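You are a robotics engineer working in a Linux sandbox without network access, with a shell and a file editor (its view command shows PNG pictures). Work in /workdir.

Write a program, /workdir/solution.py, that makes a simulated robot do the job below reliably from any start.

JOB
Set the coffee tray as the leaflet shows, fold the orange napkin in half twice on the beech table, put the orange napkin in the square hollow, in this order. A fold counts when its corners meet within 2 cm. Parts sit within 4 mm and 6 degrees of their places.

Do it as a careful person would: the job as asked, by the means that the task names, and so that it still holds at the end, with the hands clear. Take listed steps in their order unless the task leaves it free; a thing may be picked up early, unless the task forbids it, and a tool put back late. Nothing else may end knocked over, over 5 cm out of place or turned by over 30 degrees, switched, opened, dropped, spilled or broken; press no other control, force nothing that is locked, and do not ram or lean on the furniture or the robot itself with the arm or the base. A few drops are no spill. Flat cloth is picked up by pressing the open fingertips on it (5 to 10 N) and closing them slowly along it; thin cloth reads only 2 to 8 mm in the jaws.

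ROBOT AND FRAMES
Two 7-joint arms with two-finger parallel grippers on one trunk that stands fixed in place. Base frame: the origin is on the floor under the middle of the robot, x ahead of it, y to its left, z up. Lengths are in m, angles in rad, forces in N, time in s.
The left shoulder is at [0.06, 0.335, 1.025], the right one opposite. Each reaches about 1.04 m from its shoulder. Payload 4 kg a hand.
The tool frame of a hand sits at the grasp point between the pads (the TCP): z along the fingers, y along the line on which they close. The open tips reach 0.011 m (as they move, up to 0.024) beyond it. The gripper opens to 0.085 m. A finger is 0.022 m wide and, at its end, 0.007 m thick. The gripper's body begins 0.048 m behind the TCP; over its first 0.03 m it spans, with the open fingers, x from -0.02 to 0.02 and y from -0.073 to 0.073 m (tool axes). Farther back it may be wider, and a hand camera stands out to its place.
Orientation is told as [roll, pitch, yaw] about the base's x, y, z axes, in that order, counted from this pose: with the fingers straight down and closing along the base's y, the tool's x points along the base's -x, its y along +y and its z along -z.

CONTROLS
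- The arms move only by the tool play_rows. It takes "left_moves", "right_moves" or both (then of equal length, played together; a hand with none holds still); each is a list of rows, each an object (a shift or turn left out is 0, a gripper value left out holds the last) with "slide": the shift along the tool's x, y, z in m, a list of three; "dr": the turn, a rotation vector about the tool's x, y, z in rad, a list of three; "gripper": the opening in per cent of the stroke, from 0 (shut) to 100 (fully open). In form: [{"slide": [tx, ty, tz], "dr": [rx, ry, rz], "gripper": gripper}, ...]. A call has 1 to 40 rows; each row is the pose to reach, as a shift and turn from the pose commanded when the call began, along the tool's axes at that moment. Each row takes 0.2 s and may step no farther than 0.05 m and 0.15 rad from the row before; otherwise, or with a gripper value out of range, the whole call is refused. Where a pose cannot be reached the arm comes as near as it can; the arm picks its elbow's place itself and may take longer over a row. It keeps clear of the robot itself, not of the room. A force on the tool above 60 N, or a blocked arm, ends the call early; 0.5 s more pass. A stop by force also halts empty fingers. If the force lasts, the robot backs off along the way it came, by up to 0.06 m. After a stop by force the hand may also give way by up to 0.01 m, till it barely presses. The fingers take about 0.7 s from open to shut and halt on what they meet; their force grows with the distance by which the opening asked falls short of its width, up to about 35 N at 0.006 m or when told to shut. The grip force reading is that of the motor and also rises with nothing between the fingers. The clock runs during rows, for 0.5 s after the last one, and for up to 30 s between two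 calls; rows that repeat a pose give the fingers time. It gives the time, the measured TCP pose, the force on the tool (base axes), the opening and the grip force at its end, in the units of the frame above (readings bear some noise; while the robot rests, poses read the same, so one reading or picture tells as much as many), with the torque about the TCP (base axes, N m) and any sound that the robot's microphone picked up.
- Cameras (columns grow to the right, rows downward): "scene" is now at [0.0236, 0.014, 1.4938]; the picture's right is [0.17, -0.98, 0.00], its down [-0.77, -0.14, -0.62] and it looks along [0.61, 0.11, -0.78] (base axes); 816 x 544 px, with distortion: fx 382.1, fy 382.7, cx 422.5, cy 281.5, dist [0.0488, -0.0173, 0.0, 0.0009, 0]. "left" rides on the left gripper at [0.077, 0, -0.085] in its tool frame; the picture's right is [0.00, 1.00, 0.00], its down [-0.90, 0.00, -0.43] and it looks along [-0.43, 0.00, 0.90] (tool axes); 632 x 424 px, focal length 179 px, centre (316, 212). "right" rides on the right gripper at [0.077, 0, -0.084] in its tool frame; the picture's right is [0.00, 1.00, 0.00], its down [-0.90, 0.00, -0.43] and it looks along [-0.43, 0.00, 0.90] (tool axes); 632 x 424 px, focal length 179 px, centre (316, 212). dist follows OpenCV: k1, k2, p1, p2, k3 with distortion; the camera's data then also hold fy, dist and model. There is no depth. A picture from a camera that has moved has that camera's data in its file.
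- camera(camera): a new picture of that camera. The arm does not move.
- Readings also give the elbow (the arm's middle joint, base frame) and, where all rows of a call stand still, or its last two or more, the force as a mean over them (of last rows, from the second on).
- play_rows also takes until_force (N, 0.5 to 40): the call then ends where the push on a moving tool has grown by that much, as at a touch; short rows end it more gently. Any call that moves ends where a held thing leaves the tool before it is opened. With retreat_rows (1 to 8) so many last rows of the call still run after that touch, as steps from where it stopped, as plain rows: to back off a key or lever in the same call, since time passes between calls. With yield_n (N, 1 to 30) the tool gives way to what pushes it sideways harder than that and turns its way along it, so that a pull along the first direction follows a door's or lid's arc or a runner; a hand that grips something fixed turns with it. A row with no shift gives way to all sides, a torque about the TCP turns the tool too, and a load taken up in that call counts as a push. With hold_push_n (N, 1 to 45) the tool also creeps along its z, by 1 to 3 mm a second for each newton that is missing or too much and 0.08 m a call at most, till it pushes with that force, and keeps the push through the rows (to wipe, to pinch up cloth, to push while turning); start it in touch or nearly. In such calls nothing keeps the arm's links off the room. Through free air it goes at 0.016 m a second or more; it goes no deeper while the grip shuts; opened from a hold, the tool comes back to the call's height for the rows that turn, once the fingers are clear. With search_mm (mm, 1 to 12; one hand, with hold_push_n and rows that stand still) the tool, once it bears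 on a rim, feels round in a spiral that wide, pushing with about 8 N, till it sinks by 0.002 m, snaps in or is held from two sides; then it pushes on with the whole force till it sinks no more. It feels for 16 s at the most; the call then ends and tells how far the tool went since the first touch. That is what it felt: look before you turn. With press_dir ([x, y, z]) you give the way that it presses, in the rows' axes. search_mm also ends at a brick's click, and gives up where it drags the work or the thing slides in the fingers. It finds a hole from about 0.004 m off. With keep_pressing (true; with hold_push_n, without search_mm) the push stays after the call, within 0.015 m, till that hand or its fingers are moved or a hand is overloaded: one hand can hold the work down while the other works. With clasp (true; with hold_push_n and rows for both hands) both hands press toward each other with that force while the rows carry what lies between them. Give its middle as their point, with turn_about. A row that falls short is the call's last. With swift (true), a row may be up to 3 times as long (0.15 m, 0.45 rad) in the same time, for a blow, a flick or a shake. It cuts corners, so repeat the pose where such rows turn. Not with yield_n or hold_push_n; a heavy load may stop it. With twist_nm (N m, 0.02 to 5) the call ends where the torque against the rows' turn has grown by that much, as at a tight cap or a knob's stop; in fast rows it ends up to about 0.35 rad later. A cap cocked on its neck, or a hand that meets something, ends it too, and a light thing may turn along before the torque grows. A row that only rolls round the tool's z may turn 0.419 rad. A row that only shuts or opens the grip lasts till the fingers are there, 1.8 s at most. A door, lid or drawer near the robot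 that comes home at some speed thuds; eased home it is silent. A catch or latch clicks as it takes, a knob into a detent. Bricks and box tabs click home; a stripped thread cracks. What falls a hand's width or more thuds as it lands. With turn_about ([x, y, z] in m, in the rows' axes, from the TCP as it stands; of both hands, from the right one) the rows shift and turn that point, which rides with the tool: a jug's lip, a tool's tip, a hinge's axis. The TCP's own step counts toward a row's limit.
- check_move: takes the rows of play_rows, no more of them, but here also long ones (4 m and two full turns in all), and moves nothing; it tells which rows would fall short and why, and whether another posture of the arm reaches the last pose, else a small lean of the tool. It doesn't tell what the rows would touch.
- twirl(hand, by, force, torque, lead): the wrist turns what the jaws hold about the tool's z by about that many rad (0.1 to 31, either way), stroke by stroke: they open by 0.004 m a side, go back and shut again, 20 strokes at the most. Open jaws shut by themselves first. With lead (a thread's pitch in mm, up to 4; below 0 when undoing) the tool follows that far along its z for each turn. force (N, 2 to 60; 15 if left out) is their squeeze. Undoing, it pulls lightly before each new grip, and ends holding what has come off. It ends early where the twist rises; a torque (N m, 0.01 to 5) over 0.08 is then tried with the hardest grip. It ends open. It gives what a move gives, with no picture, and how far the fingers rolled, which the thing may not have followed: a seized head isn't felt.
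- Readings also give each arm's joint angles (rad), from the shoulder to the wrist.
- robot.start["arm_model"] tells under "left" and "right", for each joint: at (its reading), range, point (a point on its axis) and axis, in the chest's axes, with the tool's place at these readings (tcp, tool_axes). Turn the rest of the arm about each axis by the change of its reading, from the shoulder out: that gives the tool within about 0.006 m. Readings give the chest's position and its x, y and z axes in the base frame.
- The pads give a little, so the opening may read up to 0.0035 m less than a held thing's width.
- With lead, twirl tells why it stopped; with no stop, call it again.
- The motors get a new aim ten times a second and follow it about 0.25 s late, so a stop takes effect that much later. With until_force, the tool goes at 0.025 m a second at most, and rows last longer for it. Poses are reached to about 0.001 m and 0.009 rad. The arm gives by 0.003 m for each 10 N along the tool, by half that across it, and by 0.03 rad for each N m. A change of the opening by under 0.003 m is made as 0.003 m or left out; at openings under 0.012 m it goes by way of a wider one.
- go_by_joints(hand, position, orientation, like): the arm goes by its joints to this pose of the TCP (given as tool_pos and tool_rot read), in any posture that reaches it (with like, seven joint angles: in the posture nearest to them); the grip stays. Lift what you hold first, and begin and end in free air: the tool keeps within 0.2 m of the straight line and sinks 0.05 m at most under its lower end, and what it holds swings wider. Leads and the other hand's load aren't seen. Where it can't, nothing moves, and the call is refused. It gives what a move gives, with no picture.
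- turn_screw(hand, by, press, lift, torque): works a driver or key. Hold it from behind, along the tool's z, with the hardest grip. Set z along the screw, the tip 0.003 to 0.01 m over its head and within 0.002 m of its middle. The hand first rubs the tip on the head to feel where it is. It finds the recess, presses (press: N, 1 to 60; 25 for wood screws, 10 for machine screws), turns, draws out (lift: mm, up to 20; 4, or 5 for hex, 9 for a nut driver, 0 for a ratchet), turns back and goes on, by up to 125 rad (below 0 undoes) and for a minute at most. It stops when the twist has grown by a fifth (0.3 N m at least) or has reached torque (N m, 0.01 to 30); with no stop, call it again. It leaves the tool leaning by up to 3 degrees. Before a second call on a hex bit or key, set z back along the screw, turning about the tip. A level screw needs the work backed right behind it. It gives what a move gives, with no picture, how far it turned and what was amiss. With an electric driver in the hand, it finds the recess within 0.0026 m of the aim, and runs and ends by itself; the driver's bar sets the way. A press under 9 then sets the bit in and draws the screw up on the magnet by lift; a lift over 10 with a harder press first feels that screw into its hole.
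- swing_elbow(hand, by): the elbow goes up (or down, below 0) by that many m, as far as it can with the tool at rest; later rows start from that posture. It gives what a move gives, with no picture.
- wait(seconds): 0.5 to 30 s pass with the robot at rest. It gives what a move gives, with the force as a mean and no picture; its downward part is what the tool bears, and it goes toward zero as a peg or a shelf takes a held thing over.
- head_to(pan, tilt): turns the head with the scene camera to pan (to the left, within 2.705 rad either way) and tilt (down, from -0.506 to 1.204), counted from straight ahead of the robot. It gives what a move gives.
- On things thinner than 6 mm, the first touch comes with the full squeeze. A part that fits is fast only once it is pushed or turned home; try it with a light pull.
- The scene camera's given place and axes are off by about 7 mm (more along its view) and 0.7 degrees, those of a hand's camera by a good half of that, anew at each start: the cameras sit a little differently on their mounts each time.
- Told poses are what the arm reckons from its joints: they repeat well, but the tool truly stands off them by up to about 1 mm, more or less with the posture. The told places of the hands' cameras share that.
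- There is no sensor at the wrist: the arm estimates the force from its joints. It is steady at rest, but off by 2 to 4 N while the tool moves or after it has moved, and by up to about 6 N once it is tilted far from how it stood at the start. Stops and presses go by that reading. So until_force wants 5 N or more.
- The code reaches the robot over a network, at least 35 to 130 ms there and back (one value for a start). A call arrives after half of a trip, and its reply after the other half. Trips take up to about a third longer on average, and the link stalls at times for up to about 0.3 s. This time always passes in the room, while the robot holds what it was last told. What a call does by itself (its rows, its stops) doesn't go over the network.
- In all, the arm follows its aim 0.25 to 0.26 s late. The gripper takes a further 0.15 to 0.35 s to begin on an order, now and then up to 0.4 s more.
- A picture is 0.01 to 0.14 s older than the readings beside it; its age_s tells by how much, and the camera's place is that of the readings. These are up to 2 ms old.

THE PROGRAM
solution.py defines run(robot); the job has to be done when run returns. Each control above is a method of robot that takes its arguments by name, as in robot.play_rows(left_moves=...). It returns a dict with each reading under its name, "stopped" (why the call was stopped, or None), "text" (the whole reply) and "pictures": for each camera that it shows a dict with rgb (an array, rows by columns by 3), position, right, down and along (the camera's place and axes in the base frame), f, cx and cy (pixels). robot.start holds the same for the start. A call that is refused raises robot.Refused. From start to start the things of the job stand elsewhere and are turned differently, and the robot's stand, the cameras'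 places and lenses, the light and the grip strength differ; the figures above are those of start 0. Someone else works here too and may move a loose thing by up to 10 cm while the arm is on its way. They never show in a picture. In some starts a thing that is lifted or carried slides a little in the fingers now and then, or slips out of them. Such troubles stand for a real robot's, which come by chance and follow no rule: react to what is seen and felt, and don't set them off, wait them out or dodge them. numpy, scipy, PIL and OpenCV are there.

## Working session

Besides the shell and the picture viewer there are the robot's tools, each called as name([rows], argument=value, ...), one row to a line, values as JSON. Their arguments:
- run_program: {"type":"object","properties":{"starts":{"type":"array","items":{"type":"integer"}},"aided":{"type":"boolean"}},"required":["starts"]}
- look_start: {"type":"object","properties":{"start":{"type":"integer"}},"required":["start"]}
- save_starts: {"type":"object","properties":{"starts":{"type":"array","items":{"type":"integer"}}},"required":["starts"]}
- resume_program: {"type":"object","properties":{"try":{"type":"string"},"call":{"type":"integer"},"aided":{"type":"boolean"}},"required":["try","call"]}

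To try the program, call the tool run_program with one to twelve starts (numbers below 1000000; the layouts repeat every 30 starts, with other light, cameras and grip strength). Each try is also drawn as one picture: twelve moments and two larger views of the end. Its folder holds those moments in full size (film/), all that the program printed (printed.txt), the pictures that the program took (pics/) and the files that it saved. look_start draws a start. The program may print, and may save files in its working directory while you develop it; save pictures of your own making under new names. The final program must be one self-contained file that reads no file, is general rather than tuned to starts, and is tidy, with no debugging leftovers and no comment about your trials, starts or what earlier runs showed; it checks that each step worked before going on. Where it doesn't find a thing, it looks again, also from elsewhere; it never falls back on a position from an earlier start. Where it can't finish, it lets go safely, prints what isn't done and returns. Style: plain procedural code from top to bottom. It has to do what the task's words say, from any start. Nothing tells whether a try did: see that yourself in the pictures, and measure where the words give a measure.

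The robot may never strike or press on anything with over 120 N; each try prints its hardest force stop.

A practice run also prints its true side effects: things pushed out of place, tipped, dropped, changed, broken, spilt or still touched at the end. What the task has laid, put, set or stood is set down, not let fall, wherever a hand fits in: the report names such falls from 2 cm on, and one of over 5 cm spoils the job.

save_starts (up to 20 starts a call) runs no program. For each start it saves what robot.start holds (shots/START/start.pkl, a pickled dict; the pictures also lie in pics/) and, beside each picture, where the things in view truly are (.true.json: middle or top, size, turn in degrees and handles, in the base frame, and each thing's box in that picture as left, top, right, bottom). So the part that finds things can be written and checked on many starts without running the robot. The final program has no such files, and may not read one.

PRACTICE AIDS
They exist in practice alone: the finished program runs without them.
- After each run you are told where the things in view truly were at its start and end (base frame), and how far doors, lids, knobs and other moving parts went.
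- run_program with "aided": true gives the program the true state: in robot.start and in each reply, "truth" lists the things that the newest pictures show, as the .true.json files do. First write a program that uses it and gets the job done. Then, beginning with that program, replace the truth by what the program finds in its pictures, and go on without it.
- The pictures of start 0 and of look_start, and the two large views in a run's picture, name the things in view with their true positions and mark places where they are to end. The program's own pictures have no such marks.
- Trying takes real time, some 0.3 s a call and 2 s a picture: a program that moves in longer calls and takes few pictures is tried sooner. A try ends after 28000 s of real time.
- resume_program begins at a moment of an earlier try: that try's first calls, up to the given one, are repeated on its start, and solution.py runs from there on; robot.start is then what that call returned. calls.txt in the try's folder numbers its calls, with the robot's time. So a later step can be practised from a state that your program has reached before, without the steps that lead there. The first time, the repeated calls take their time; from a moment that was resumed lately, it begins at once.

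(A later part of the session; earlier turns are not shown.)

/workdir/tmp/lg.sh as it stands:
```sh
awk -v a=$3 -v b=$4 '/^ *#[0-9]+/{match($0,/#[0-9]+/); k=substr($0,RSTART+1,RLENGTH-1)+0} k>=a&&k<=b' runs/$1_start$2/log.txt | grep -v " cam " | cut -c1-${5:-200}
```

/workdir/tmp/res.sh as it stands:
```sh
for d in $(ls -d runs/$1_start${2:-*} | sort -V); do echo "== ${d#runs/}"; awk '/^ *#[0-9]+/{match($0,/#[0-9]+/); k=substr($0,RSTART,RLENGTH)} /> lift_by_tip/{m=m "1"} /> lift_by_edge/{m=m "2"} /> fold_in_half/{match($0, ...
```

```bash
cd /workdir; cat src/b_things.py; cat src/x7.py; cat src/z_dev.py
```

```text
# ---------------------------------------------------------------- the things

TABLE_HEIGHT = 0.74
TABLE_SIZE = np.array([0.79, 1.19])
BLUE_TRAY_SIZE = np.array([0.25, 0.26])
TRAY_SIZE = np.array([0.3, 0.204])
TRAY_TOP = 0.016
HOLLOW_FLOOR = 0.008
SQUARE_MIDDLE = np.array([-0.048, 0.0, HOLLOW_FLOOR])
SQUARE_SIZE = np.array([0.188, 0.188])
# x, y and radius of the round hollows, in the coffee tray's frame.
HOLLOWS = {"holder": (0.0984, 0.066, 0.019), "tumbler": (0.0984, 0.004, 0.023), "dish": (0.0984, -0.0625, 0.027)}

# Ranges of log red/green, log green/blue and log brightness, counted from the table's own tint.
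TINTS = {"holder": ((0.35, 0.0, -1.5), (1.9, 0.75, 0.1)), "cup": ((-0.28, -0.4, -2.2), (-0.04, -0.07, 0.5)),
         "dome": ((0.14, -0.02, -0.55), (0.75, 0.45, 0.35)), "tumbler": ((-2.0, -0.5, -1.6), (-0.5, 0.3, 0.1)),
         "dish": ((0.05, 0.45, -1.5), (0.85, 1.9, 0.25)), "sweet": ((-0.08, -0.52, -0.5), (0.33, -0.17, 0.5)),
         "lid": ((-0.1, 0.33, -0.5), (0.24, 1.1, 0.4)), "blue tray": ((-0.65, -0.75, -1.6), (-0.24, -0.35, -0.1)),
         "tray": ((0.0, -0.25, -2.2), (0.35, 0.15, -0.35)), "napkin": ((0.22, 0.05, -0.6), (1.2, 1.0, 0.4)),
         "sheen": ((0.02, 0.17, 0.1), (1.2, 1.0, 0.7)), "glare": ((0.13, -0.15, -0.03), (1.2, 1.0, 0.7)),
         "table": ((-0.1, -0.13, -0.6), (0.15, 0.25, 0.5))}

# The parts in the leaflet's order. Each is round: its section is given as (radius, height) in mm.
SECTIONS = {
    "holder": [(0, 0), (17, 0), (17, 9), (23.5, 10), (26.7, 19), (28.5, 38), (25.5, 38), (24, 14), (0, 14)],
    "cup": [(0, 0), (20.5, 0), (22.5, 3), (23.5, 42), (20.3, 42), (19.3, 3), (0, 3)],
    "dome": [(0, 0), (18, 0), (18, 6), (24.8, 6), (23.5, 9.5), (20, 14.5), (14, 20), (5, 24), (3.5, 26), (6, 28.5),
             (7, 32), (6.5, 35.5), (3.5, 38), (0, 39)],
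    "tumbler": [(0, 0), (21.3, 0), (25, 75), (22.5, 75), (19.5, 10.5), (0, 10.5)],
    "dish": [(0, 0), (25, 0), (25, 9), (27.5, 12), (29.4, 34), (26, 34), (21, 9), (0, 9)],
    "sweet": [(0, 0), (19, 0), (19.2, 14.5), (17.5, 16), (0, 16)],
    "lid": [(0, 0), (24, 0), (24, 6), (29.3, 7), (29, 8.5), (18, 11.5), (4, 14), (4, 22), (8, 24), (8, 30), (5, 32),
            (0, 32)]}
SECTIONS = {name: np.array(section) / 1000 for name, section in SECTIONS.items()}
# The tilts at which a part that has fallen over can come to rest.
LYING_TILTS = {"holder": (1.1, 1.5, np.pi), "cup": (1.55, np.pi), "dome": (2.15,), "tumbler": (1.52, np.pi),
               "dish": (1.48, np.pi), "sweet": (1.57,), "lid": (2.35,)}
# What a part sits in, how high over that thing's foot, and how far it sinks in.
SEATS = {"holder": ("tray", HOLLOW_FLOOR, 0.008), "cup": ("holder", 0.014, 0.024), "dome": ("cup", 0.036, 0.006),
         "tumbler": ("tray", HOLLOW_FLOOR, 0.008), "dish": ("tray", HOLLOW_FLOOR, 0.008),
         "sweet": ("dish", 0.009, 0.025), "lid": ("dish", 0.028, 0.006)}
LEVEL = np.eye(3)
SLIDE = np.eye(6)[:2] * 0.01
SLIDE_AND_SPIN = np.eye(6)[[0, 1, 5]] * [[0.01], [0.01], [0.05]]
ANY_WAY = np.diag([0.01, 0.01, 0.01, 0.1, 0.1, 0.1])


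def ring(count):
    return np.array([direction(angle) for angle in np.arange(count) * 2 * np.pi / count])


def rectangle(size, step=0.006):
    """Points round a rectangle about the origin, with their tangents."""
    corners = np.array([[1, 1, 0], [-1, 1, 0], [-1, -1, 0], [1, -1, 0]]) * at_height(size, 0) / 2
    sides = [np.linspace(a, b, int(np.linalg.norm(b - a) / step) + 1)[1:-1]
             for a, b in zip(corners, np.roll(corners, -1, 0))]
    return np.vstack(sides), np.vstack([unit(np.gradient(side, axis=0)) for side in sides])


def placed(place, points):
    return place[0] + points @ place[1].T


def outside_by(place, size, points, middle=np.zeros(3)):
    """How far points lie outside a rectangle; below zero within it."""
    return (np.abs((points - placed(place, middle)) @ place[1])[..., :2] - size / 2).max(-1)


def tinted(view, name, points):
    """At each point: whether the view shows the thing's tint there, and whether it shows the point at all."""
    low, high = np.array(TINTS[name]) + world["table tint"][view["camera"]]
    pixels = project(view, points)
    seen = sample(view["free"], pixels)
    return seen * sample(cv2.inRange(view["tint"], low, high), pixels) / 255, seen


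def tint_map(views, name, points):
    """The share of the views that show the thing's tint at each point; steep views count most."""
    hits, total = 0.0, 1e-3
    for view in views:
        weight = unit(view["position"] - points)[..., 2] ** 4
        hit, seen = tinted(view, name, points)
        hits, total = hits + weight * hit, total + weight * seen
    return hits / total


def best_rectangle(evidence, points, size, angles, allowed=True):
    """The place of the rectangle that has most evidence inside and least around it, and its score."""
    step = points[1, 0, 0] - points[0, 0, 0]
    span = np.arange(-(half := int(np.linalg.norm(size) / 2 / step) + 6), half + 1) * step
    best = (-np.inf, None)
    for angle in angles:
        gap = outside_by((np.zeros(3), turn(angle * UP)), size, grid(span, span, [0.0])[:, :, 0]) / step
        inner, outer = (gap < 0) * (1 + 4.0 * (gap > -6)), 1.0 * ((gap > 0) & (gap < 6))
        scores = cv2.filter2D(evidence.astype(np.float32), -1, inner / inner.sum() - outer / outer.sum(),
                              borderType=cv2.BORDER_CONSTANT) * allowed
        if scores.max() > best[0]:
            best = scores.max(), (at_height(points.reshape(-1, 3)[scores.argmax()], 0), turn(angle * UP))
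    return best[::-1]


def table_grid(step, z):
    return grid(np.arange(-0.04, 0.5, step), np.arange(-0.62, 0.62, step), [z])[:, :, 0]


def set_frame(table, views=()):
    """Move the frame to the middle of the table's front edge, and the views with it."""
    middle, axes = table
    origin = middle - axes[:, 0] * TABLE_SIZE[0] / 2
    world["origin"], world["axes"] = world["origin"] + world["axes"] @ origin, world["axes"] @ axes
    for view in views:
        view["position"], view["axes"] = (view["position"] - origin) @ axes, axes.T @ view["axes"]


def find_table(view):
    """Look for the table from the head; it is brighter and yellower than the room."""
    points = grid(np.arange(-0.6, 1.7, 0.01), np.arange(-1.7, 1.7, 0.01), [0.0])[:, :, 0]
    tint = sample(view["tint"] - np.percentile(view["tint"], 25, (0, 1)), project(view, points))
    beech = np.clip(tint[..., 1] / 0.15 - 0.4, 0, 1) * np.clip(tint[..., 2] / 0.2, 0, 1)
    facing = np.arctan2(view["axes"][1, 2], view["axes"][0, 2])
    table, score = best_rectangle(beech, points, TABLE_SIZE, facing + np.radians(np.arange(-45, 46)))
    world["score"] = score
    if score > 0.2:
        set_frame(table)
    return score > 0.2


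def settle_table(views):
    points = grid(np.arange(-0.1, 0.5, 0.004), np.arange(-0.7, 0.7, 0.004), [0.0])[:, :, 0]
    near = np.linalg.norm(points - [TABLE_SIZE[0] / 2, 0, 0], axis=-1) < 0.1
    angles = np.radians(np.arange(-5, 5.1, 0.5))
    set_frame(best_rectangle(tint_map(views, "table", points), points, TABLE_SIZE, angles, near)[0], views)


def table_tint(views):
    tints = []
    for view in views:
        points = table_grid(0.01, 0.0)[6:, 4:-4].reshape(-1, 3)
        pixels = project(view, points[np.argsort(np.linalg.norm(points - view["position"], axis=1))[:2500]])
        tint = sample(view["tint"], pixels[sample(view["free"], pixels) > 0.99])
        if len(tint):
            tints.append(np.median(tint[tint[:, 2] > np.percentile(tint[:, 2], 90) - 0.3], 0))
    return np.median(tints, 0)


def tray_outline(eye):
    points, tangents = rectangle(TRAY_SIZE)
    facing = (np.cross(tangents, UP) * (eye - points)).sum(1) > 0
    square = rectangle(SQUARE_SIZE)
    pieces = [(points + TRAY_TOP * UP * ~facing[:, None], tangents),
              (square[0] + at_height(SQUARE_MIDDLE, TRAY_TOP), square[1])]
    pieces += [([x, y, TRAY_TOP] + radius * ring(48), np.cross(UP, ring(48)))
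               for name, (x, y, radius) in HOLLOWS.items() if name not in world["set"]]
    return [np.vstack(column) for column in zip(*pieces)]


def clearest(views, point):
    """The view that sees what is around a point most steeply, and least hidden by the hand."""
    around = point + 0.02 * UP + 0.03 * ring(12)
    return max(views, key=lambda view: unit(view["position"] - point)[2]
               * sample(view["free"], project(view, around)).mean())


def best_shift(view, outline, place, reach, step):
    """The place, shifted along the table, at which the outline lies best on edges, and its score."""
    span = np.arange(-reach, reach + step / 2, step)
    shifts = grid(span, span, [0.0]).reshape(-1, 3)
    points, tangents = outline((view["position"] - place[0]) @ place[1])
    scores = outline_score(view, placed(place, points) + shifts[:, None], tangents @ place[1].T)
    return (place[0] + shifts[scores.argmax()], place[1]), scores.max()


def best_of(choices):
    """Of (choice, score) pairs, the one with the highest score."""
    return max(choices, key=lambda choice: choice[1], default=(None, -np.inf))


def find_tray(views, name):
    """Look for the coffee tray or the blue tray all over the table."""
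    size = TRAY_SIZE if name == "tray" else BLUE_TRAY_SIZE
    points = table_grid(0.003, 0.012)
    place, score = best_rectangle(tint_map(views, name, points), points, size, np.radians(np.arange(-44, 45, 2)))
    if name == "tray" and score > 0.4:
        view = clearest(views, place[0])
        place, _ = best_of(best_shift(view, tray_outline, (place[0], turn(angle * UP) @ place[1]), 0.016, 0.002)
                           for angle in np.arange(-0.06, 0.061, 0.015))
        place, score = fit_outline([view], tray_outline, place, SLIDE_AND_SPIN)
    if score > 0.4:
        world[name] = place
    return score > 0.4


def find_heap(views):
    """Note the room that the crumpled napkin takes."""
    points = table_grid(0.006, 0.02)
    mask = cv2.morphologyEx((tint_map(views, "napkin", points) > 0.4).astype(np.uint8), cv2.MORPH_OPEN, np.ones((3, 3)))
    count, labels, stats, _ = cv2.connectedComponentsWithStats(cv2.dilate(mask, np.ones((5, 5))))
    if count > 1:
        world["heap"] = points[labels == 1 + stats[1:, cv2.CC_STAT_AREA].argmax()] + 0.04 * UP


def ground_height(points):
    """The height of what a part would stand on at these points."""
    return np.select([outside_by(world["tray"], SQUARE_SIZE, points, SQUARE_MIDDLE) < 0,
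                      outside_by(world["tray"], TRAY_SIZE, points) < 0,
                      outside_by(world["blue tray"], BLUE_TRAY_SIZE, points) < 0], [HOLLOW_FLOOR, TRAY_TOP, 0.004])


def seat(name):
    base, height, _ = SEATS[name]
    return placed(world[base], at_height(HOLLOWS[name], height) if base == "tray" else height * UP)


def part_outline(name, eye, above=-1.0):
    """The rims and the sides of a part that show from the eye, as points and tangents."""
    section = SECTIONS[name]
    steps = unit(np.diff(section, axis=0))
    normals = steps[:, ::-1] * [1, -1]
    away, toward, spokes = np.hypot(*eye[:2]), np.arctan2(eye[1], eye[0]), ring(48)
    offsets = normals[:, 1] * eye[2] - (normals * section[:-1]).sum(1)
    facing = normals[:, :1] * (spokes @ eye) + offsets[:, None] > 0
    points, tangents = [], []
    for i in range(1, len(steps)):
        shown = (facing[i - 1] != facing[i]) & (steps[i] @ normals[i - 1] < 0)
        shown |= facing[i - 1] & facing[i] & (steps[i] @ steps[i - 1] < 0.3)
        shown &= np.arange(48) % int(0.02 / section[i, 0] + 0.8) == 0
        points.append(section[i, 0] * spokes[shown] + section[i, 1] * UP)
        tangents.append(np.cross(UP, spokes[shown]))
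        if abs(offsets[i]) < abs(normals[i, 0]) * away:
            count = int(np.linalg.norm(section[i + 1] - section[i]) / 0.005) + 1
            line = np.linspace(section[i], section[i + 1], 2 * count + 1)[1::2]
            for sign in (-1, 1):
                plane = np.array([direction(toward + sign * np.arccos(-offsets[i] / normals[i, 0] / away)), UP])
                points.append(line @ plane)
                tangents.append(np.tile(steps[i] @ plane, (count, 1)))
    points, tangents = np.vstack(points), np.vstack(tangents)
    solid = cv2.fillPoly(np.zeros((400, 200), np.uint8), [np.round(section * 5000).astype(np.int32)], 1)
    rays = points[:, None] + np.arange(0.002, 0.07, 0.001)[:, None] * unit(eye - points)[:, None]
    cut = 5000 * np.stack([np.linalg.norm(rays[..., :2], axis=-1), rays[..., 2]], -1)
    shown = (sample(cv2.erode(solid, np.ones((3, 3), np.uint8)), cut).max(1) < 0.99) & (points[:, 2] > above)
    return points[shown], tangents[shown]


def part_middle(name):
    """The middle of a part's bulk, in its own frame."""
    section = SECTIONS[name]
    return section[section[:, 0] > 0.01, 1].max() / 2 * UP


def part_surface(name):
    """Points all over the outside of a part, in its own frame."""
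    section = SECTIONS[name]
    levels = np.vstack([np.linspace(a, b, int(np.linalg.norm(b - a) / 0.008) + 2)
                        for a, b in zip(section, section[1:]) if b[1] > a[1]])
    return np.vstack([radius * ring(int(1000 * radius) + 1) + z * UP for radius, z in np.unique(levels, axis=0)])


SURFACES = {name: part_surface(name) for name in SECTIONS}


def resting(name, spot, axes):
    """The place of a part that is turned this way, has its middle over the spot and touches down at its height."""
    return at_height(spot - axes @ part_middle(name), spot[2] - (SURFACES[name] @ axes[2]).min()), axes


def blob_score(views, name, middles):
    """How much more of the part's tint the views show at these places than around them."""
    radius = SECTIONS[name][:, 0].max()
    inner = np.vstack([0.3 * ring(5), 0.65 * ring(10)]) * radius
    outer = 1.25 * np.hypot(radius, part_middle(name)[2]) * ring(12)
    sums = np.zeros((2, 2, len(middles)))
    for view in views:
        sight = unit(middles - view["position"])
        across = unit(np.cross(sight, [1.0, 0.0, 0.0]))
        discs = np.stack([across, np.cross(sight, across), sight], 1)
        sums += [np.mean(tinted(view, name, middles[:, None] + pattern @ discs), -1) for pattern in (inner, outer)]
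    return sums[0, 0] / np.maximum(sums[0, 1], 0.6) - 0.8 * sums[1, 0] / np.maximum(sums[1, 1], 0.1)


def settle_part(views, name, place, freedom=SLIDE, hidden=-1.0):
    """The place near this one where the part's outline fits best, and how sure that is."""
    def outline(eye):
        return part_outline(name, eye, hidden)

    place, _ = best_shift(views[0], outline, place, 0.008, 0.001)
    place, share = fit_outline(views, outline, place, freedom, (3, 2, 1.5)[-1 - len(views):])
    return place, share * min(1.0, 2.5 * blob_score(views, name, placed(place, part_middle(name))[None])[0])


def likely_spots(views, name, count):
    """The spots on the table, apart from the other parts, that show most of the part's tint."""
    spots = table_grid(0.006, 0.0)[8:, 6:-6].reshape(-1, 3)
    spots[:, 2] = ground_height(spots)
    blobs = blob_score(views, name, spots + np.minimum(part_middle(name), 0.028))
    for other in (SECTIONS.keys() & world.keys()) - {name, SEATS[name][0]}:
        blobs[np.linalg.norm((spots - world[other][0])[:, :2], axis=1) < 0.03] = -1
    for _ in range(count):
        yield spots[blobs.argmax()]
        blobs[np.linalg.norm(spots - spots[blobs.argmax()], axis=1) < 0.015] = -1


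def find_part(views, name):
    """Look for a part as it was last seen, then upright all over the table. Gives its place and how sure that is."""
    found = [settle_part([clearest(views, world[name][0])], name, world[name])] if name in world else []
    if best_of(found)[1] < 0.6:
        found += [settle_part([clearest(views, spot)], name, (spot, LEVEL)) for spot in likely_spots(views, name, 8)]
    return best_of(found)


def shows_crumbs(views, place):
    """Whether the sweet shows the green crumbs of its top."""
    face = placed(place, part_middle("sweet")) + grid(*[np.arange(-0.012, 0.012, 0.001)] * 2, [0.008]).reshape(-1, 3)
    yellowness = [sample(view["tint"], project(view, face)) @ [-1, 1, 0] for view in views]
    return min(np.percentile(values, 95) - np.median(values) for values in yellowness) > 0.2


def find_fallen(views, name, spots):
    """Look for a part at these spots in all the ways in which it may lie. Gives its place and how sure that is."""
    found = []
    for spot in spots:
        steps = ground_height(spot + SECTIONS[name][1, 0] * ring(16))
        found.append(settle_part(views, name, (spot, LEVEL)))
        for tilt in LYING_TILTS[name] + (0.3,) * bool(np.ptp(steps) > 0):
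            poses = [resting(name, spot, turn(tilt * hinge)) for hinge in ring(1 if tilt > 3 else 20)]
            place, _ = best_of(best_shift(views[0], lambda eye: part_outline(name, eye), place, 0.018, 0.002)
                               for place in poses)
            place, score = settle_part(views, name, place, ANY_WAY)
            found.append((place, score - 0.12))
    place, score = best_of(found)
    if name == "sweet" and abs(place[1][2, 2]) > 0.7 and shows_crumbs(views, place) != (place[1][2, 2] > 0):
        place = placed(place, 2 * part_middle(name)), place[1] @ turn([np.pi, 0.0, 0.0])
    return place, score


TRACE = 'lift_by_tip lift_by_edge pinch stretch draw_out best_side reach_under clamp slide_napkin take_side fold_in_half fold_over let_slide put_napkin rest_both'.split()
V = {}
def true_corners(): return np.array([to_frame(c) for c in TRUTH['orange napkin']['own_corners']]) * 1000
def set_order():
    c = true_corners(); near = np.argsort(c[:, 0]); tr, tl = sorted(near[:2], key=lambda i: c[i, 1]); br, bl = sorted(near[2:], key=lambda i: c[i, 1])
    world['order'] = [bl, tl, tr, br]; log('RESULT before', c[world['order']].round().astype(int).tolist())
def result(tag, *extra):
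    c = true_corners()[world.get('order', [0, 1, 2, 3])]
    log('RESULT', tag, c[0].round().astype(int).tolist(), *[(a - b).round().astype(int).tolist() for a, b in ((c[1], c[0]), (c[2], c[3]), (c[3], c[0]))], 'max %d' % max(np.linalg.norm(a - b) for a in c for b in c), 'top %d' % (1000 * TRUTH['orange napkin']['top_z'] - 740), *[(1000 * e).round().astype(int).tolist() for e in extra])
def late(): return time.time() - T0 > 2100
_take_side = take_side
def take_side(left, right, bite):
    if bite == BITES[0]: set_order()
    return _take_side(left, right, bite)
def run(robot):
    world.clear()
    world.update(robot=robot, now=robot.start, axes=LEVEL, origin=TABLE_HEIGHT * UP, set={}, heap=np.zeros((0, 3)))
    survey(); k = int(os.getcwd().split('start')[-1]) if 'start' in os.getcwd() else layout(robot)
    k = STARTS.index(k) if k in STARTS else k
    keep = {n: world[n] for n in SECTIONS if n in world}; pts = []
    for n in SECTIONS: world[n] = seat(n), LEVEL; pts.append(placed(world[n], SURFACES[n]))
    world.update(keep); world['heap'] = np.vstack(pts)
    V.update(variant(k)); log('RESULT', V); BITES[0] = V['bite']
    for rep in range(6):
        rest_both(); world.pop('order', None)
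        log('RESULT done', fold_and_put_napkin())
        if time.time() - T0 > 1700: return
STARTS = [0, 1, 5, 6, 8, 10, 11, 13, 14, 19, 22, 26]
def variant(k): return {'two': k % 2, 'bite': (0.016, 0.02)[k // 2 % 2], 'ahead': (0, 0.007)[k // 6], 'press': 10, 'depth': (0.045, 0.07)[k % 3 > 0]}


# ---- practice only
import pickle, time, functools, traceback
np.set_printoptions(suppress=True, linewidth=250, precision=4)
REC = []; TRUTH = {}; DEPTH = [0]; T0 = time.time(); NPIC = [0]
NAMES={'holder':'copper cup holder','cup':'porcelain cup','dome':'copper dome','tumbler':'teal tumbler','dish':'brass sweet dish','sweet':'pink sweet','lid':'brass dish lid','tray':'walnut coffee tray','blue tray':'blue cup tray'}
def log(*a):
    with open('log.txt', 'a') as f: print(' ' * DEPTH[0], *a, file=f)
def brief(x):
    if isinstance(x, np.ndarray):
        if x.shape == (3, 3): return 'R(h%.2f t%.2f)' % (np.arctan2(x[1, 0], x[0, 0]), np.arccos(min(1, abs(x[2, 2]))))
        return str(x.round(4).tolist()) if x.size <= 12 else f'<{x.shape}>'
    if isinstance(x, dict): return '<view>' if 'rgb' in x else '{' + ', '.join(f'{k}:{brief(v)}' for k, v in x.items()) + '}'
    if isinstance(x, (list, tuple)): return '(' + ', '.join(brief(v) for v in x[:8]) + ')'
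    if isinstance(x, (float, np.floating)): return '%.4f' % x
    return str(x)
class Spy:
    def __init__(s, r): s.r = r; s.start = r.start; s.Refused = r.Refused; s.keep('start', {}, r.start)
    def keep(s, n, kw, out):
        o = dict(out); o['pictures'] = {c: {**p, 'rgb': cv2.imencode('.png', p['rgb'])[1]} for c, p in (out.get('pictures') or {}).items()}
        REC.append(1)
        with open('rec.pkl', 'ab') as f: pickle.dump((n, kw, o), f)
        for t in out.get('truth') or []:
            old = TRUTH.get(t['name']); TRUTH[t['name']] = t
            if t['name'] in NAMES.values() and 'origin' in world and (old is None or np.abs(np.subtract(old['centre'], t['centre'])).max() > 0.0005 or old['tilt'] != t['tilt']):
                log('   TRUE', t['name'], to_frame(t['centre'])[:2], 'foot %.3f' % (t['foot_top_z'][0] - 0.74), 'tilt', t['tilt'], 'yaw', t['yaw'])
            if 'napkin' in t['name'] and 'origin' in world and (old is None or np.abs(np.subtract(old['own_corners'], t['own_corners'])).max() > 0.002):
                log('   TRUE napkin', [(to_frame(c) * 1000).round().astype(int).tolist() for c in t['own_corners']], t.get('lies_open'), 'top %.3f' % (t['top_z'] - 0.74), {k: v for k, v in t.items() if k not in ('name','centre','corners','top_z','own_corners','lies_open','box')})
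    def __getattr__(s, n):
        def call(**kw):
            out = getattr(s.r, n)(**kw)
            if n == 'camera': log(f'#{len(REC)} cam', kw['camera'])
            elif n != 'wait' and 'clock' in out:
                hs = [h for h in HANDS if h + '_moves' in kw]; old = world['now']; world['now'] = out; txt = []
                for h in hs:
                    p, A = pose(h); world['now'] = old; p0, A0 = pose(h); world['now'] = out
                    miss = np.linalg.norm(p0 + A0 @ kw[h + '_moves'][-1].get('slide', [0, 0, 0]) - p)
                    txt.append(f"{h[0].upper()}{len(kw[h + '_moves'])} {(p * 1000).round(1).tolist()} {brief(A)} F{np.round(out[h + '_ft_force']).astype(int).tolist()} w{out[h + '_width'] * 1000:.1f}" + (f' MISS{miss * 1000:.0f}' if miss > 0.004 else ''))
                world['now'] = old
                extra = [l for l in out['text'].split('\n') if not l.startswith(('left_', 'right_', 'chest', 'head', 'clock')) and l.strip() and 'joints allow' not in l]
                log(f"#{len(REC)} t{out['clock']:.0f}/{time.time() - T0:.0f}", n if n != 'play_rows' else '', *txt, ' '.join(extra)[:260])
            s.keep(n, kw, out)
            return out
        return call
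def traced(f):
    @functools.wraps(f)
    def g(*a, **k):
        quiet = f.__name__.startswith(('find_', 'see_', 'plan_', 'relay', 'has_'))
        if not quiet: log('>', f.__name__, brief(a), brief(k) if k else '')
        world.pop('score', None); DEPTH[0] += 1
        if not quiet:
            with open('worlds.pkl', 'ab') as fh: pickle.dump((len(REC), f.__name__, {k: v for k, v in world.items() if k not in ('robot', 'now')}), fh)
        out = f(*a, **k); DEPTH[0] -= 1
        name = next((x for x in a if isinstance(x, str) and x in NAMES), None)
        log('<', f.__name__, name or '', brief(out), brief(world.pop('score', '')), brief(world[name]) if name in world and quiet else '')
        return out
    return g
for _n in 'find_table find_mount take_stock find_tray find_part set_part plan_carry relay_spot pick put_in_seat see_tray see_seat lower see_seated find_fallen search_for plan_righting has_slid'.split() + globals().get('TRACE', []):
    if _n in globals(): globals()[_n] = traced(globals()[_n])
import os
SIG = {(0.5321, 0.5318, 0.4581, -0.0395): 0, (0.4877, 0.4111, 0.3763, -0.0158): 1, (0.557, 0.4305, 0.4473, -0.1064): 2, (0.454, -0.07, 0.4972, -0.5646): 3, (0.4483, 0.4238, 0.5316, -0.1119): 4, (0.3026, 0.7392, 0.4592, -0.0259): 5, (0.5453, 0.4393, 0.536, -0.0886): 6, (0.4837, 0.3988, 0.3735, -0.0432): 7, (0.4726, 0.3909, 0.4577, -0.0445): 8, (0.4383, 0.4483, 0.5377, -0.0792): 9, (0.4758, 0.5836, 0.3759, -0.0078): 10, (0.436, 0.5259, 0.3764, 0.0143): 11, (0.4613, 0.4244, 0.376, 0.0011): 12, (0.4925, 0.3036, 0.5251, -0.1391): 13, (0.4586, 0.4407, 0.4561, -0.0567): 14, (0.4638, 0.4221, 0.376, -0.0069): 15, (0.4807, 0.533, 0.4547, -0.0653): 16, (0.4822, 0.4008, 0.3738, -0.0413): 17, (0.5636, 0.4211, 0.4557, -0.0604): 18, (0.541, 0.4205, 0.445, -0.1151): 19, (0.316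, 0.7266, 0.4545, -0.0708): 20, (0.5723, 0.4314, 0.3749, -0.0295): 21, (0.456, 0.2956, 0.4529, -0.0807): 22, (0.4974, 0.4645, 0.4567, -0.0538): 23, (0.4939, 0.4715, 0.4508, -0.0891): 24, (0.3042, 0.7347, 0.4524, -0.0825): 25, (0.4972, 0.5655, 0.3755, 0.0183): 26, (0.5086, 0.3667, 0.3749, -0.0309): 27, (0.5183, 0.4683, 0.3761, -0.0107): 28, (0.4942, 0.4519, 0.3751, -0.0297): 29}
def layout(robot): return SIG[min(SIG, key=lambda k: np.abs(np.subtract(k, list(robot.start['left_tool_pos'][:2]) + list(robot.start['right_tool_pos'][:2]))).sum())]
_run = run
def run(robot):
    log(os.getcwd(), layout(robot))
    try: _run(Spy(robot))
    except Exception: log(traceback.format_exc()); print(traceback.format_exc()[-600:])
    print('real', round(time.time() - T0), 'clock', world['now']['clock'])
```

```bash
cd /workdir; sh tmp/res.sh 038 1 | head -60; sh tmp/res.sh 038 19 | head -60; cat tmp/raw.py; cat tmp/f.sh
```

```text
== 038_start1
#28 {'two': 1,'bite': 0.016,'ahead': 0,'press': 10,'depth': 0.07}
#108 12q0s trail [13. -9.] 0.02 291 of 297 behind 207 w 1.7 1.7
#122 fold1 [13,134,10] [1,2,3] [4,-6,0] [-3,-283,4] max 291 top 14 [300,143,303,146] [13,2]
#157 q1ss trail [ 18. -10.] -0.024 146 of 148 behind 202 w 2.1 2.1
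#170 fold2 [28,-87,9] [-2,1,1] [7,-8,0] [-12,12,-8] max 18 top 18 [151,150,153,149] [11,5]
#193 put,outside 9
#193 fold2 [97,-396,13] [0,1,1] [8,-5,0] [-14,10,-4] max 17 top 44 [155,147,152,117] [8,6]
#200 fold2 [97,-396,13] [0,1,1] [8,-5,0] [-14,10,-4] max 17 top 44 [160,130,155,100] [9,8]
#239 sss fold2 [97,-396,13] [0,1,1] [8,-5,0] [-14,10,-4] max 17 top 44 [162,131,156,98] [10,9]
#278 sss fold2 [97,-396,13] [0,1,1] [8,-5,0] [-14,10,-4] max 17 top 44 [168,128,161,98] [40,-16]
#369 1212     log('RESULT done',fold_and_put_napkin())
#369  ZeroDivisionError
== 038_start19
#53 {'two': 1,'bite': 0.016,'ahead': 0.007,'press': 10,'depth': 0.045}
#129 12q1s trail [38. -6.] 0.008 273 of 290 behind 182 w 7.6 2.1
#173 q-1ss trail [ 4. -5.] 0.003 282 of 271 behind 216 w 1.7 1.7
#178 trail [28. -3.] -0.02 275 of 271 behind 217 w 1.7 1.7
#213 q0s trail [12. -8.] -0.003 291 of 290 behind 208 w 1.7 1.7
#226 fold1 [13,139,1] [-3,-5,4] [3,-3,0] [-5,-294,2] max 297 top 14 [295,149,297,146] [9,5]
#261 q1ss trail [15. -6.] -0.006 149 of 149 behind 205 w 2.1 2.1
#274 fold2 [16,-76,3] [5,-3,4] [-4,3,0] [5,-7,-2] max 8 top 11 [152,149,151,149] [7,7]
#297 put,outside 1
#297 fold2 [81,-376,11] [7,-2,6] [-4,3,0] [5,-6,-2] max 10 top 37 [152,148,154,129] [9,3]
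#297 done 3
exec(open('/workdir/tmp/dev.py').read())
T=[]
for s in sys.argv[3:]:
    s,*ks=s.split(':'); run=load_run(f'{sys.argv[1]}_start{s}')
    for k in ks:
        k=min(cams(run),key=lambda j:abs(j-int(k))); r=run[0][k]; im=cv2.resize(cv2.imdecode(r[2]['pictures'][r[1]['camera']]['rgb'],1)[...,::-1],(632,424)); cv2.putText(im,f"{s}#{k} {r[1]['camera']}",(3,14),0,0.5,(255,255,255)); T.append(im)
sheet(T,int(sys.argv[2]),'/workdir/tmp/a.jpg')
sh tmp/lg.sh $1 $2 $3 $4 ${5:-230} | grep -v '^ *<.*None\|^ *> \(reach\|clamp\|let\)\|^ *< reach_under  True\|go_by' | sed 's/ R(h[^)]*)//g; s/, /,/g; s/ t[0-9]*\/[0-9]* //; s/ top \(0\.[0-9]*\) {}/ \1/; s/^ *//'
```

```bash
cd /workdir; sh tmp/f.sh 038 1 170 195; sh tmp/f.sh 038 19 274 298; python3 tmp/raw.py 038 2 1:193 19:297 8:999 13:999
```

```text
RESULT fold2 [28,-87,9] [-2,1,1] [7,-8,0] [-12,12,-8] max 18 top 18 [151,150,153,149] [11,5]
> put_napkin (<(384,3)>) 
< see_tray  True 0.7665 
> take_side ([0.0155,0.0655,0.0],[0.0155,-0.086,0.0],0.0260) 
#174 R5 [-48.8,-76.8,0.1] F[0,1,1] w54.8 
#175 R7 [-13.9,-75.2,25.4] F[-2,1,0] w54.8 
> slide_napkin ([0.0155,0.0655,0.0],[0.0155,-0.086,0.0],0.0700,[-0.026,-0.0103,0.0]) 
#176 L14 [84.8,-10.5,58.2] F[2,1,1] w84.8 
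#177 L3 [86.4,-10.4,16.8] F[2,-1,2] w84.8 
#178 L13 [48.5,-11.5,13.0] F[5,-2,9] w85.7 MISS5 
TRUE napkin [[-12,-77,-2],[-9,-84,-1],[-11,-86,16],[-8,-87,15]] 0.27 0.018
#179 L4 [45.1,-10.4,87.4] F[0,-1,-1] w84.8 MISS7 
TRUE napkin [[-13,-77,-2],[-10,-83,-1],[-15,-85,17],[-12,-86,16]] 0.26 0.018
#180 R10 [-24.2,-75.8,8.4] F[1,0,3] w2.7 
TRUE napkin [[-25,-76,9],[-17,-81,6],[-17,-85,8],[-14,-87,7]] 0.26 0.018
< clamp  True  
#182 L7 [-55.8,58.1,-4.5] F[2,0,1] w54.8 
#183 L8 [-15.3,56.7,23.9] F[0,-1,0] w54.8 
#184 L10 [-24.2,59.6,6.8] F[0,2,3] w2.3 
< clamp  True  
< take_side  {left:[0.0189,-0.0223,0.0],right:[0.0253,0.0127,0.0]}  
#185 L12 [92.3,58.4,181.2] F[2,0,0] w2.3 R12 [94.1,-75.9,181.1] F[-1,0,-1] w2.7 
TRUE napkin [[94,-77,180],[98,-82,175],[99,-86,175],[101,-88,173]] 0.1 0.181
#186 L26 [92.7,-242.5,41.4] F[2,-1,2] w2.3 R26 [94.9,-377.0,38.4] F[1,0,3] w2.7 
TRUE napkin [[95,-377,38],[99,-382,32],[100,-386,33],[102,-389,30]] 0.22 0.041
#187 L2 [92.9,-242.3,43.6] F[2,0,1] w14.5 R2 [95.5,-377.0,41.9] F[1,0,1] w14.1 
TRUE napkin [[91,-380,40],[97,-382,34],[104,-390,39],[105,-391,37]] 0.23 0.044
#188 L4 [56.2,-211.0,69.4] F[1,0,0] w14.5 R4 [51.3,-381.7,76.8] F[2,2,-1] w14.1 
TRUE napkin [[83,-386,9],[91,-391,9],[97,-395,14],[97,-396,13]] 0.24 0.044
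#189 L6 [102.3,-149.2,201.1] F[1,-1,0] w14.5 R6 [100.9,-449.8,201.9] F[0,0,-2] w14.1 
#190 L16 [13.5,352.7,260.0] F[-1,-1,0] w14.5 
#191 R11 [102.9,-326.2,155.5] F[0,-1,2] w85.3 
< see_tray  True 0.8951 
RESULT put,outside 9
RESULT fold2 [97,-396,13] [0,1,1] [8,-5,0] [-14,10,-4] max 17 top 44 [155,147,152,117] [8,6]
RESULT fold2 [16,-76,3] [5,-3,4] [-4,3,0] [5,-7,-2] max 8 top 11 [152,149,151,149] [7,7]
> put_napkin (<(383,3)>) 
< see_tray  True 0.8302 
> take_side ([0.0146,0.0697,0.0],[0.0163,-0.0819,0.0],0.0260) 
#278 R5 [-48.7,-72.8,-0.3] F[2,-2,-2] w55.2 
#279 R7 [-14.0,-71.4,25.6] F[1,-2,-1] w55.2 
> slide_napkin ([0.0146,0.0697,0.0],[0.0163,-0.0819,0.0],0.0450,[-0.026,-0.0061,0.0]) 
#280 L14 [60.3,-4.1,57.6] F[0,1,0] w85.3 
#281 L3 [59.9,-6.9,17.2] F[-1,1,1] w85.3 
#282 L13 [25.0,-7.5,12.7] F[6,0,8] w86.3 MISS8 
TRUE napkin [[-14,-77,9],[-18,-79,-2],[-14,-82,2],[-19,-75,4]] 0.27 0.011
#283 L4 [19.2,-7.0,86.6] F[0,1,0] w85.3 MISS8 
TRUE napkin [[-16,-78,6],[-18,-80,-1],[-16,-82,0],[-21,-76,2]] 0.27 0.011
#284 R10 [-23.2,-71.3,8.9] F[1,-2,4] w3.2 
TRUE napkin [[-16,-77,8],[-18,-78,6],[-16,-81,6],[-21,-75,8]] 0.27 0.012
< clamp  True  
#286 L7 [-55.9,62.3,-4.1] F[-1,-4,3] w55.2 
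#287 L8 [-15.7,61.7,23.9] F[-2,-1,2] w55.2 
#288 L10 [-24.5,64.7,6.7] F[2,-1,6] w3.2 
< clamp  True  
< take_side  {left:[0.0186,-0.0214,0.0],right:[0.0252,0.0132,0.0]}  
#289 L13 [93.0,64.8,180.0] F[0,-3,0] w2.7 R13 [94.0,-72.7,181.7] F[1,0,-1] w2.7 
TRUE napkin [[100,-79,175],[97,-80,177],[99,-83,175],[96,-76,179]] 0.09 0.181
#290 L26 [89.5,-233.3,39.9] F[-2,-2,0] w2.7 R26 [90.2,-367.6,39.6] F[2,-1,1] w2.7 
TRUE napkin [[96,-374,33],[93,-375,35],[95,-378,33],[92,-371,37]] 0.23 0.040
#291 L2 [88.7,-233.0,42.0] F[0,-1,0] w14.1 R2 [90.6,-367.6,41.3] F[1,-1,-1] w14.1 
TRUE napkin [[98,-374,39],[89,-373,34],[94,-378,36],[92,-371,41]] 0.24 0.041
#292 L4 [52.8,-202.1,67.3] F[0,-2,1] w14.1 R4 [46.7,-372.4,76.1] F[3,-1,-1] w14.1 
TRUE napkin [[88,-378,17],[82,-379,9],[86,-382,9],[81,-376,11]] 0.24 0.037
#293 L6 [99.0,-140.0,199.6] F[0,-1,-1] w14.1 R6 [97.0,-441.4,202.1] F[1,-1,-1] w14.1 
#294 L16 [13.3,407.2,259.6] F[1,0,0] w14.1 
#295 R12 [98.6,-315.0,156.0] F[0,-1,1] w84.8 
< see_tray  True 0.9868 
RESULT put,outside 1
RESULT fold2 [81,-376,11] [7,-2,6] [-4,3,0] [5,-6,-2] max 10 top 37 [152,148,154,129] [9,3]
RESULT done 3
```

View /workdir/tmp/a.jpg

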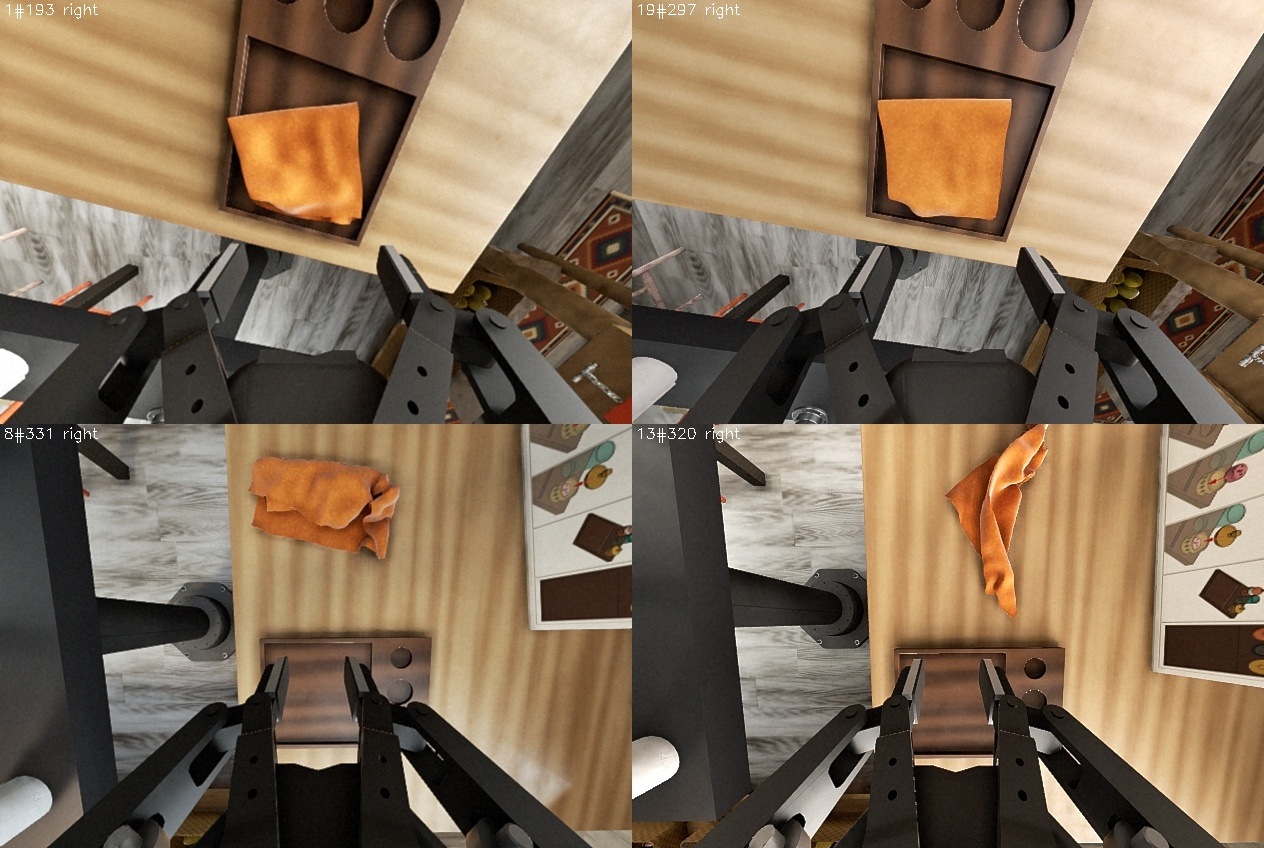

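```bash
cd /workdir; for s in 8 10 11 13 26; do sh tmp/res.sh 038 $s | grep -B1 -A1 'put,out' | cut -c1-150; done; grep -n '#186\|#185\|#184' runs/038_start1/log.txt | cut -c1-250;  grep -n '#288\|#289\|#290' runs/038_start19/log.txt | cut -c1-250; ls runs/038_start1 runs/038_start1/film
```

```text
#237 fold2 [25,-83,3] [0,4,3] [0,3,0] [-1,-3,-2] max 8 top 13 [149,149,151,150] [7,5]
#260 put,outside -14
#260 fold2 [78,-372,11] [1,2,3] [2,2,0] [-2,-3,-2] max 7 top 22 [149,147,152,147] [8,3]
#235 fold2 [21,-76,4] [1,-4,3] [1,-1,-1] [0,-2,-1] max 5 top 13 [149,146,150,149] [7,7]
#258 put,outside -14
#258 fold2 [76,-376,12] [2,-4,2] [1,-2,0] [-1,-2,-2] max 5 top 22 [149,143,152,142] [7,-2]
#174 fold2 [22,-80,5] [1,-2,1] [3,3,-4] [3,-2,0] max 7 top 16 [148,149,153,149] [8,6]
#197 put,outside -12
#197 fold2 [83,-374,13] [1,-3,1] [2,3,-4] [2,-3,0] max 6 top 24 [149,146,155,146] [10,2]
#216 fold2 [30,-82,2] [1,-3,1] [-1,0,0] [-4,3,-1] max 8 top 13 [157,147,154,149] [13,4]
#239 put,outside -10
#239 fold2 [82,-387,11] [2,-4,1] [0,-1,0] [-5,3,-2] max 10 top 22 [153,146,153,146] [9,2]
#178 fold2 [32,-93,4] [-2,-3,1] [-3,-2,-3] [2,0,0] max 5 top 26 [152,142,157,149] [12,5]
#210 s put,outside -14
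#210 fold2 [81,-383,11] [-2,-3,1] [-4,-1,-2] [2,0,0] max 5 top 29 [150,144,155,149] [9,3]
295:    #184 t389/1174  L10 [-24.2, 59.6, 6.8] R(h0.83 t1.41) F[0, 2, 3] w2.3 
298:  #185 t392/1200  L12 [92.3, 58.4, 181.2] R(h1.03 t0.97) F[2, 0, 0] w2.3 R12 [94.1, -75.9, 181.1] R(h1.64 t0.71) F[-1, 0, -1] w2.7 
300:  #186 t398/1243  L26 [92.7, -242.5, 41.4] R(h1.03 t0.98) F[2, -1, 2] w2.3 R26 [94.9, -377.0, 38.4] R(h1.64 t0.70) F[1, 0, 3] w2.7 
445:    #288 t588/1623  L10 [-24.5, 64.7, 6.7] R(h0.83 t1.41) F[2, -1, 6] w3.2 
448:  #289 t591/1647  L13 [93.0, 64.8, 180.0] R(h1.03 t0.98) F[0, -3, 0] w2.7 R13 [94.0, -72.7, 181.7] R(h1.64 t0.70) F[1, 0, -1] w2.7 
450:  #290 t597/1696  L26 [89.5, -233.3, 39.9] R(h1.03 t0.97) F[-2, -2, 0] w2.7 R26 [90.2, -367.6, 39.6] R(h1.63 t0.71) F[2, -1, 1] w2.7 
runs/038_start1:
calls.txt
film
film.png
log.txt
pics
printed.txt
rec.pkl
solution.py
worlds.pkl

runs/038_start1/film:
00_0s.png
01_19s.png
02_63s.png
03_86s.png
04_124s.png
05_167s.png
06_245s.png
07_309s.png
08_389s.png
09_483s.png
10_664s.png
11_766s.png
```

```bash
cd /workdir; sh tmp/f.sh 038 13 224 239 | grep -v 'slide_nap\|clamp'; sh tmp/f.sh 038 11 182 197 | grep -v 'slide_nap\|clamp';  python3 tmp/raw.py 038 3 13:239 11:197 8:260 1:170 19:274 13:216
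```

```text
#224 L14 [47.4,-9.0,12.0] F[1,1,11] w86.4 MISS7 
TRUE napkin [[-20,-79,1],[-16,-83,2],[-16,-85,3],[-21,-79,0]] 0.26 0.013
#225 L4 [43.9,-8.7,86.3] F[0,2,-1] w84.7 MISS7 
TRUE napkin [[-24,-79,2],[-20,-82,2],[-20,-85,3],[-24,-78,1]] 0.26 0.013
#226 R10 [-24.7,-77.5,7.9] F[0,0,-4] w3.2 
TRUE napkin [[-24,-78,8],[-20,-81,8],[-21,-84,8],[-23,-79,7]] 0.26 0.013
#228 L7 [-56.1,63.7,-3.9] F[1,-2,2] w54.8 
#229 L8 [-16.1,61.6,23.6] F[1,-3,2] w54.8 
#230 L10 [-24.5,64.1,6.7] F[0,-2,5] w3.2 
< take_side  {left:[0.0186,-0.0221,0.0],right:[0.0244,0.012,0.0]}  
#231 L13 [92.6,63.1,181.2] F[0,0,0] w2.9 R13 [93.1,-76.9,181.6] F[0,1,-3] w3.2 
TRUE napkin [[93,-78,181],[96,-82,179],[97,-84,179],[93,-79,180]] 0.08 0.181
#232 L26 [89.1,-240.3,40.5] F[1,0,1] w2.9 R26 [92.2,-382.0,40.3] F[0,1,-1] w3.2 
TRUE napkin [[92,-383,40],[95,-387,37],[96,-389,37],[92,-384,39]] 0.25 0.040
#233 L2 [88.9,-240.4,42.9] F[1,0,1] w13.9 R2 [92.5,-381.9,42.8] F[-2,0,-3] w14.5 
TRUE napkin [[89,-379,41],[92,-383,39],[93,-386,40],[90,-381,39]] 0.26 0.042
#234 L4 [52.7,-209.5,68.4] F[1,0,1] w13.9 R4 [47.8,-386.7,77.2] F[-1,2,-4] w13.9 
TRUE napkin [[77,-384,9],[82,-387,11],[84,-391,12],[77,-385,9]] 0.27 0.022
#235 L6 [99.0,-147.0,200.7] F[-1,0,1] w13.9 R6 [99.3,-455.4,202.7] F[-1,2,-1] w13.9 
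#236 L16 [15.1,402.9,260.7] F[-2,1,0] w13.9 
#237 R12 [99.8,-322.5,155.6] F[-1,1,1] w85.3 
< see_tray  True 0.8662 
RESULT put,outside -10
RESULT fold2 [82,-387,11] [2,-4,1] [0,-1,0] [-5,3,-2] max 10 top 22 [153,146,153,146] [9,2]
RESULT done 3
> rest_both () 
#182 L14 [23.4,-8.4,12.7] F[5,0,8] w85.7 MISS6 
TRUE napkin [[-17,-83,0],[-20,-80,1],[-19,-83,7],[-13,-78,-4]] 0.26 0.016
#183 L4 [19.9,-9.5,88.7] F[0,-1,1] w85.3 MISS5 
TRUE napkin [[-17,-83,-1],[-20,-80,-1],[-20,-82,1],[-14,-78,-5]] 0.25 0.017
#184 R10 [-23.5,-73.1,9.7] F[-2,-1,6] w3.2 
TRUE napkin [[-18,-82,5],[-20,-79,7],[-20,-82,7],[-15,-78,4]] 0.24 0.016
#186 L7 [-55.6,58.5,-4.3] F[-2,-2,4] w55.1 
#187 L8 [-16.0,57.5,23.5] F[-1,-1,4] w55.1 
#188 L10 [-25.3,59.9,7.9] F[1,-2,7] w2.9 
< take_side  {left:[0.0177,-0.022,0.0],right:[0.0259,0.0116,0.0]}  
#189 L12 [92.1,59.1,180.7] F[-1,-1,2] w2.9 R12 [94.7,-73.3,179.7] F[-2,-1,1] w2.9 
TRUE napkin [[99,-81,173],[97,-78,175],[98,-81,176],[100,-77,171]] 0.07 0.178
#190 L26 [87.9,-234.8,39.2] F[-1,-2,2] w2.9 R26 [92.2,-368.2,39.9] F[-1,-1,1] w2.9 
TRUE napkin [[96,-375,32],[95,-373,34],[95,-375,35],[98,-371,30]] 0.25 0.038
#191 L2 [88.1,-234.5,42.1] F[0,-2,2] w14.0 R2 [92.4,-368.2,42.6] F[-2,0,1] w14.0 
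TRUE napkin [[96,-373,37],[94,-370,39],[95,-372,41],[94,-370,31]] 0.25 0.041
#192 L4 [51.5,-203.9,67.7] F[0,-1,3] w14.0 R4 [48.1,-372.9,77.2] F[-2,-2,1] w14.0 
TRUE napkin [[85,-377,13],[83,-374,13],[84,-377,14],[87,-374,9]] 0.27 0.024
#193 L6 [99.0,-141.7,200.3] F[0,2,0] w14.0 R6 [99.0,-441.4,203.1] F[-4,1,1] w14.0 
#194 L16 [14.2,309.7,259.6] F[1,-3,1] w14.0 
#195 R11 [100.7,-323.6,155.0] F[-2,-1,0] w85.0 
< see_tray  True 0.9563 
RESULT put,outside -12
RESULT fold2 [83,-374,13] [1,-3,1] [2,3,-4] [2,-3,0] max 6 top 24 [149,146,155,146] [10,2]
RESULT done 3
> rest_both () 
```

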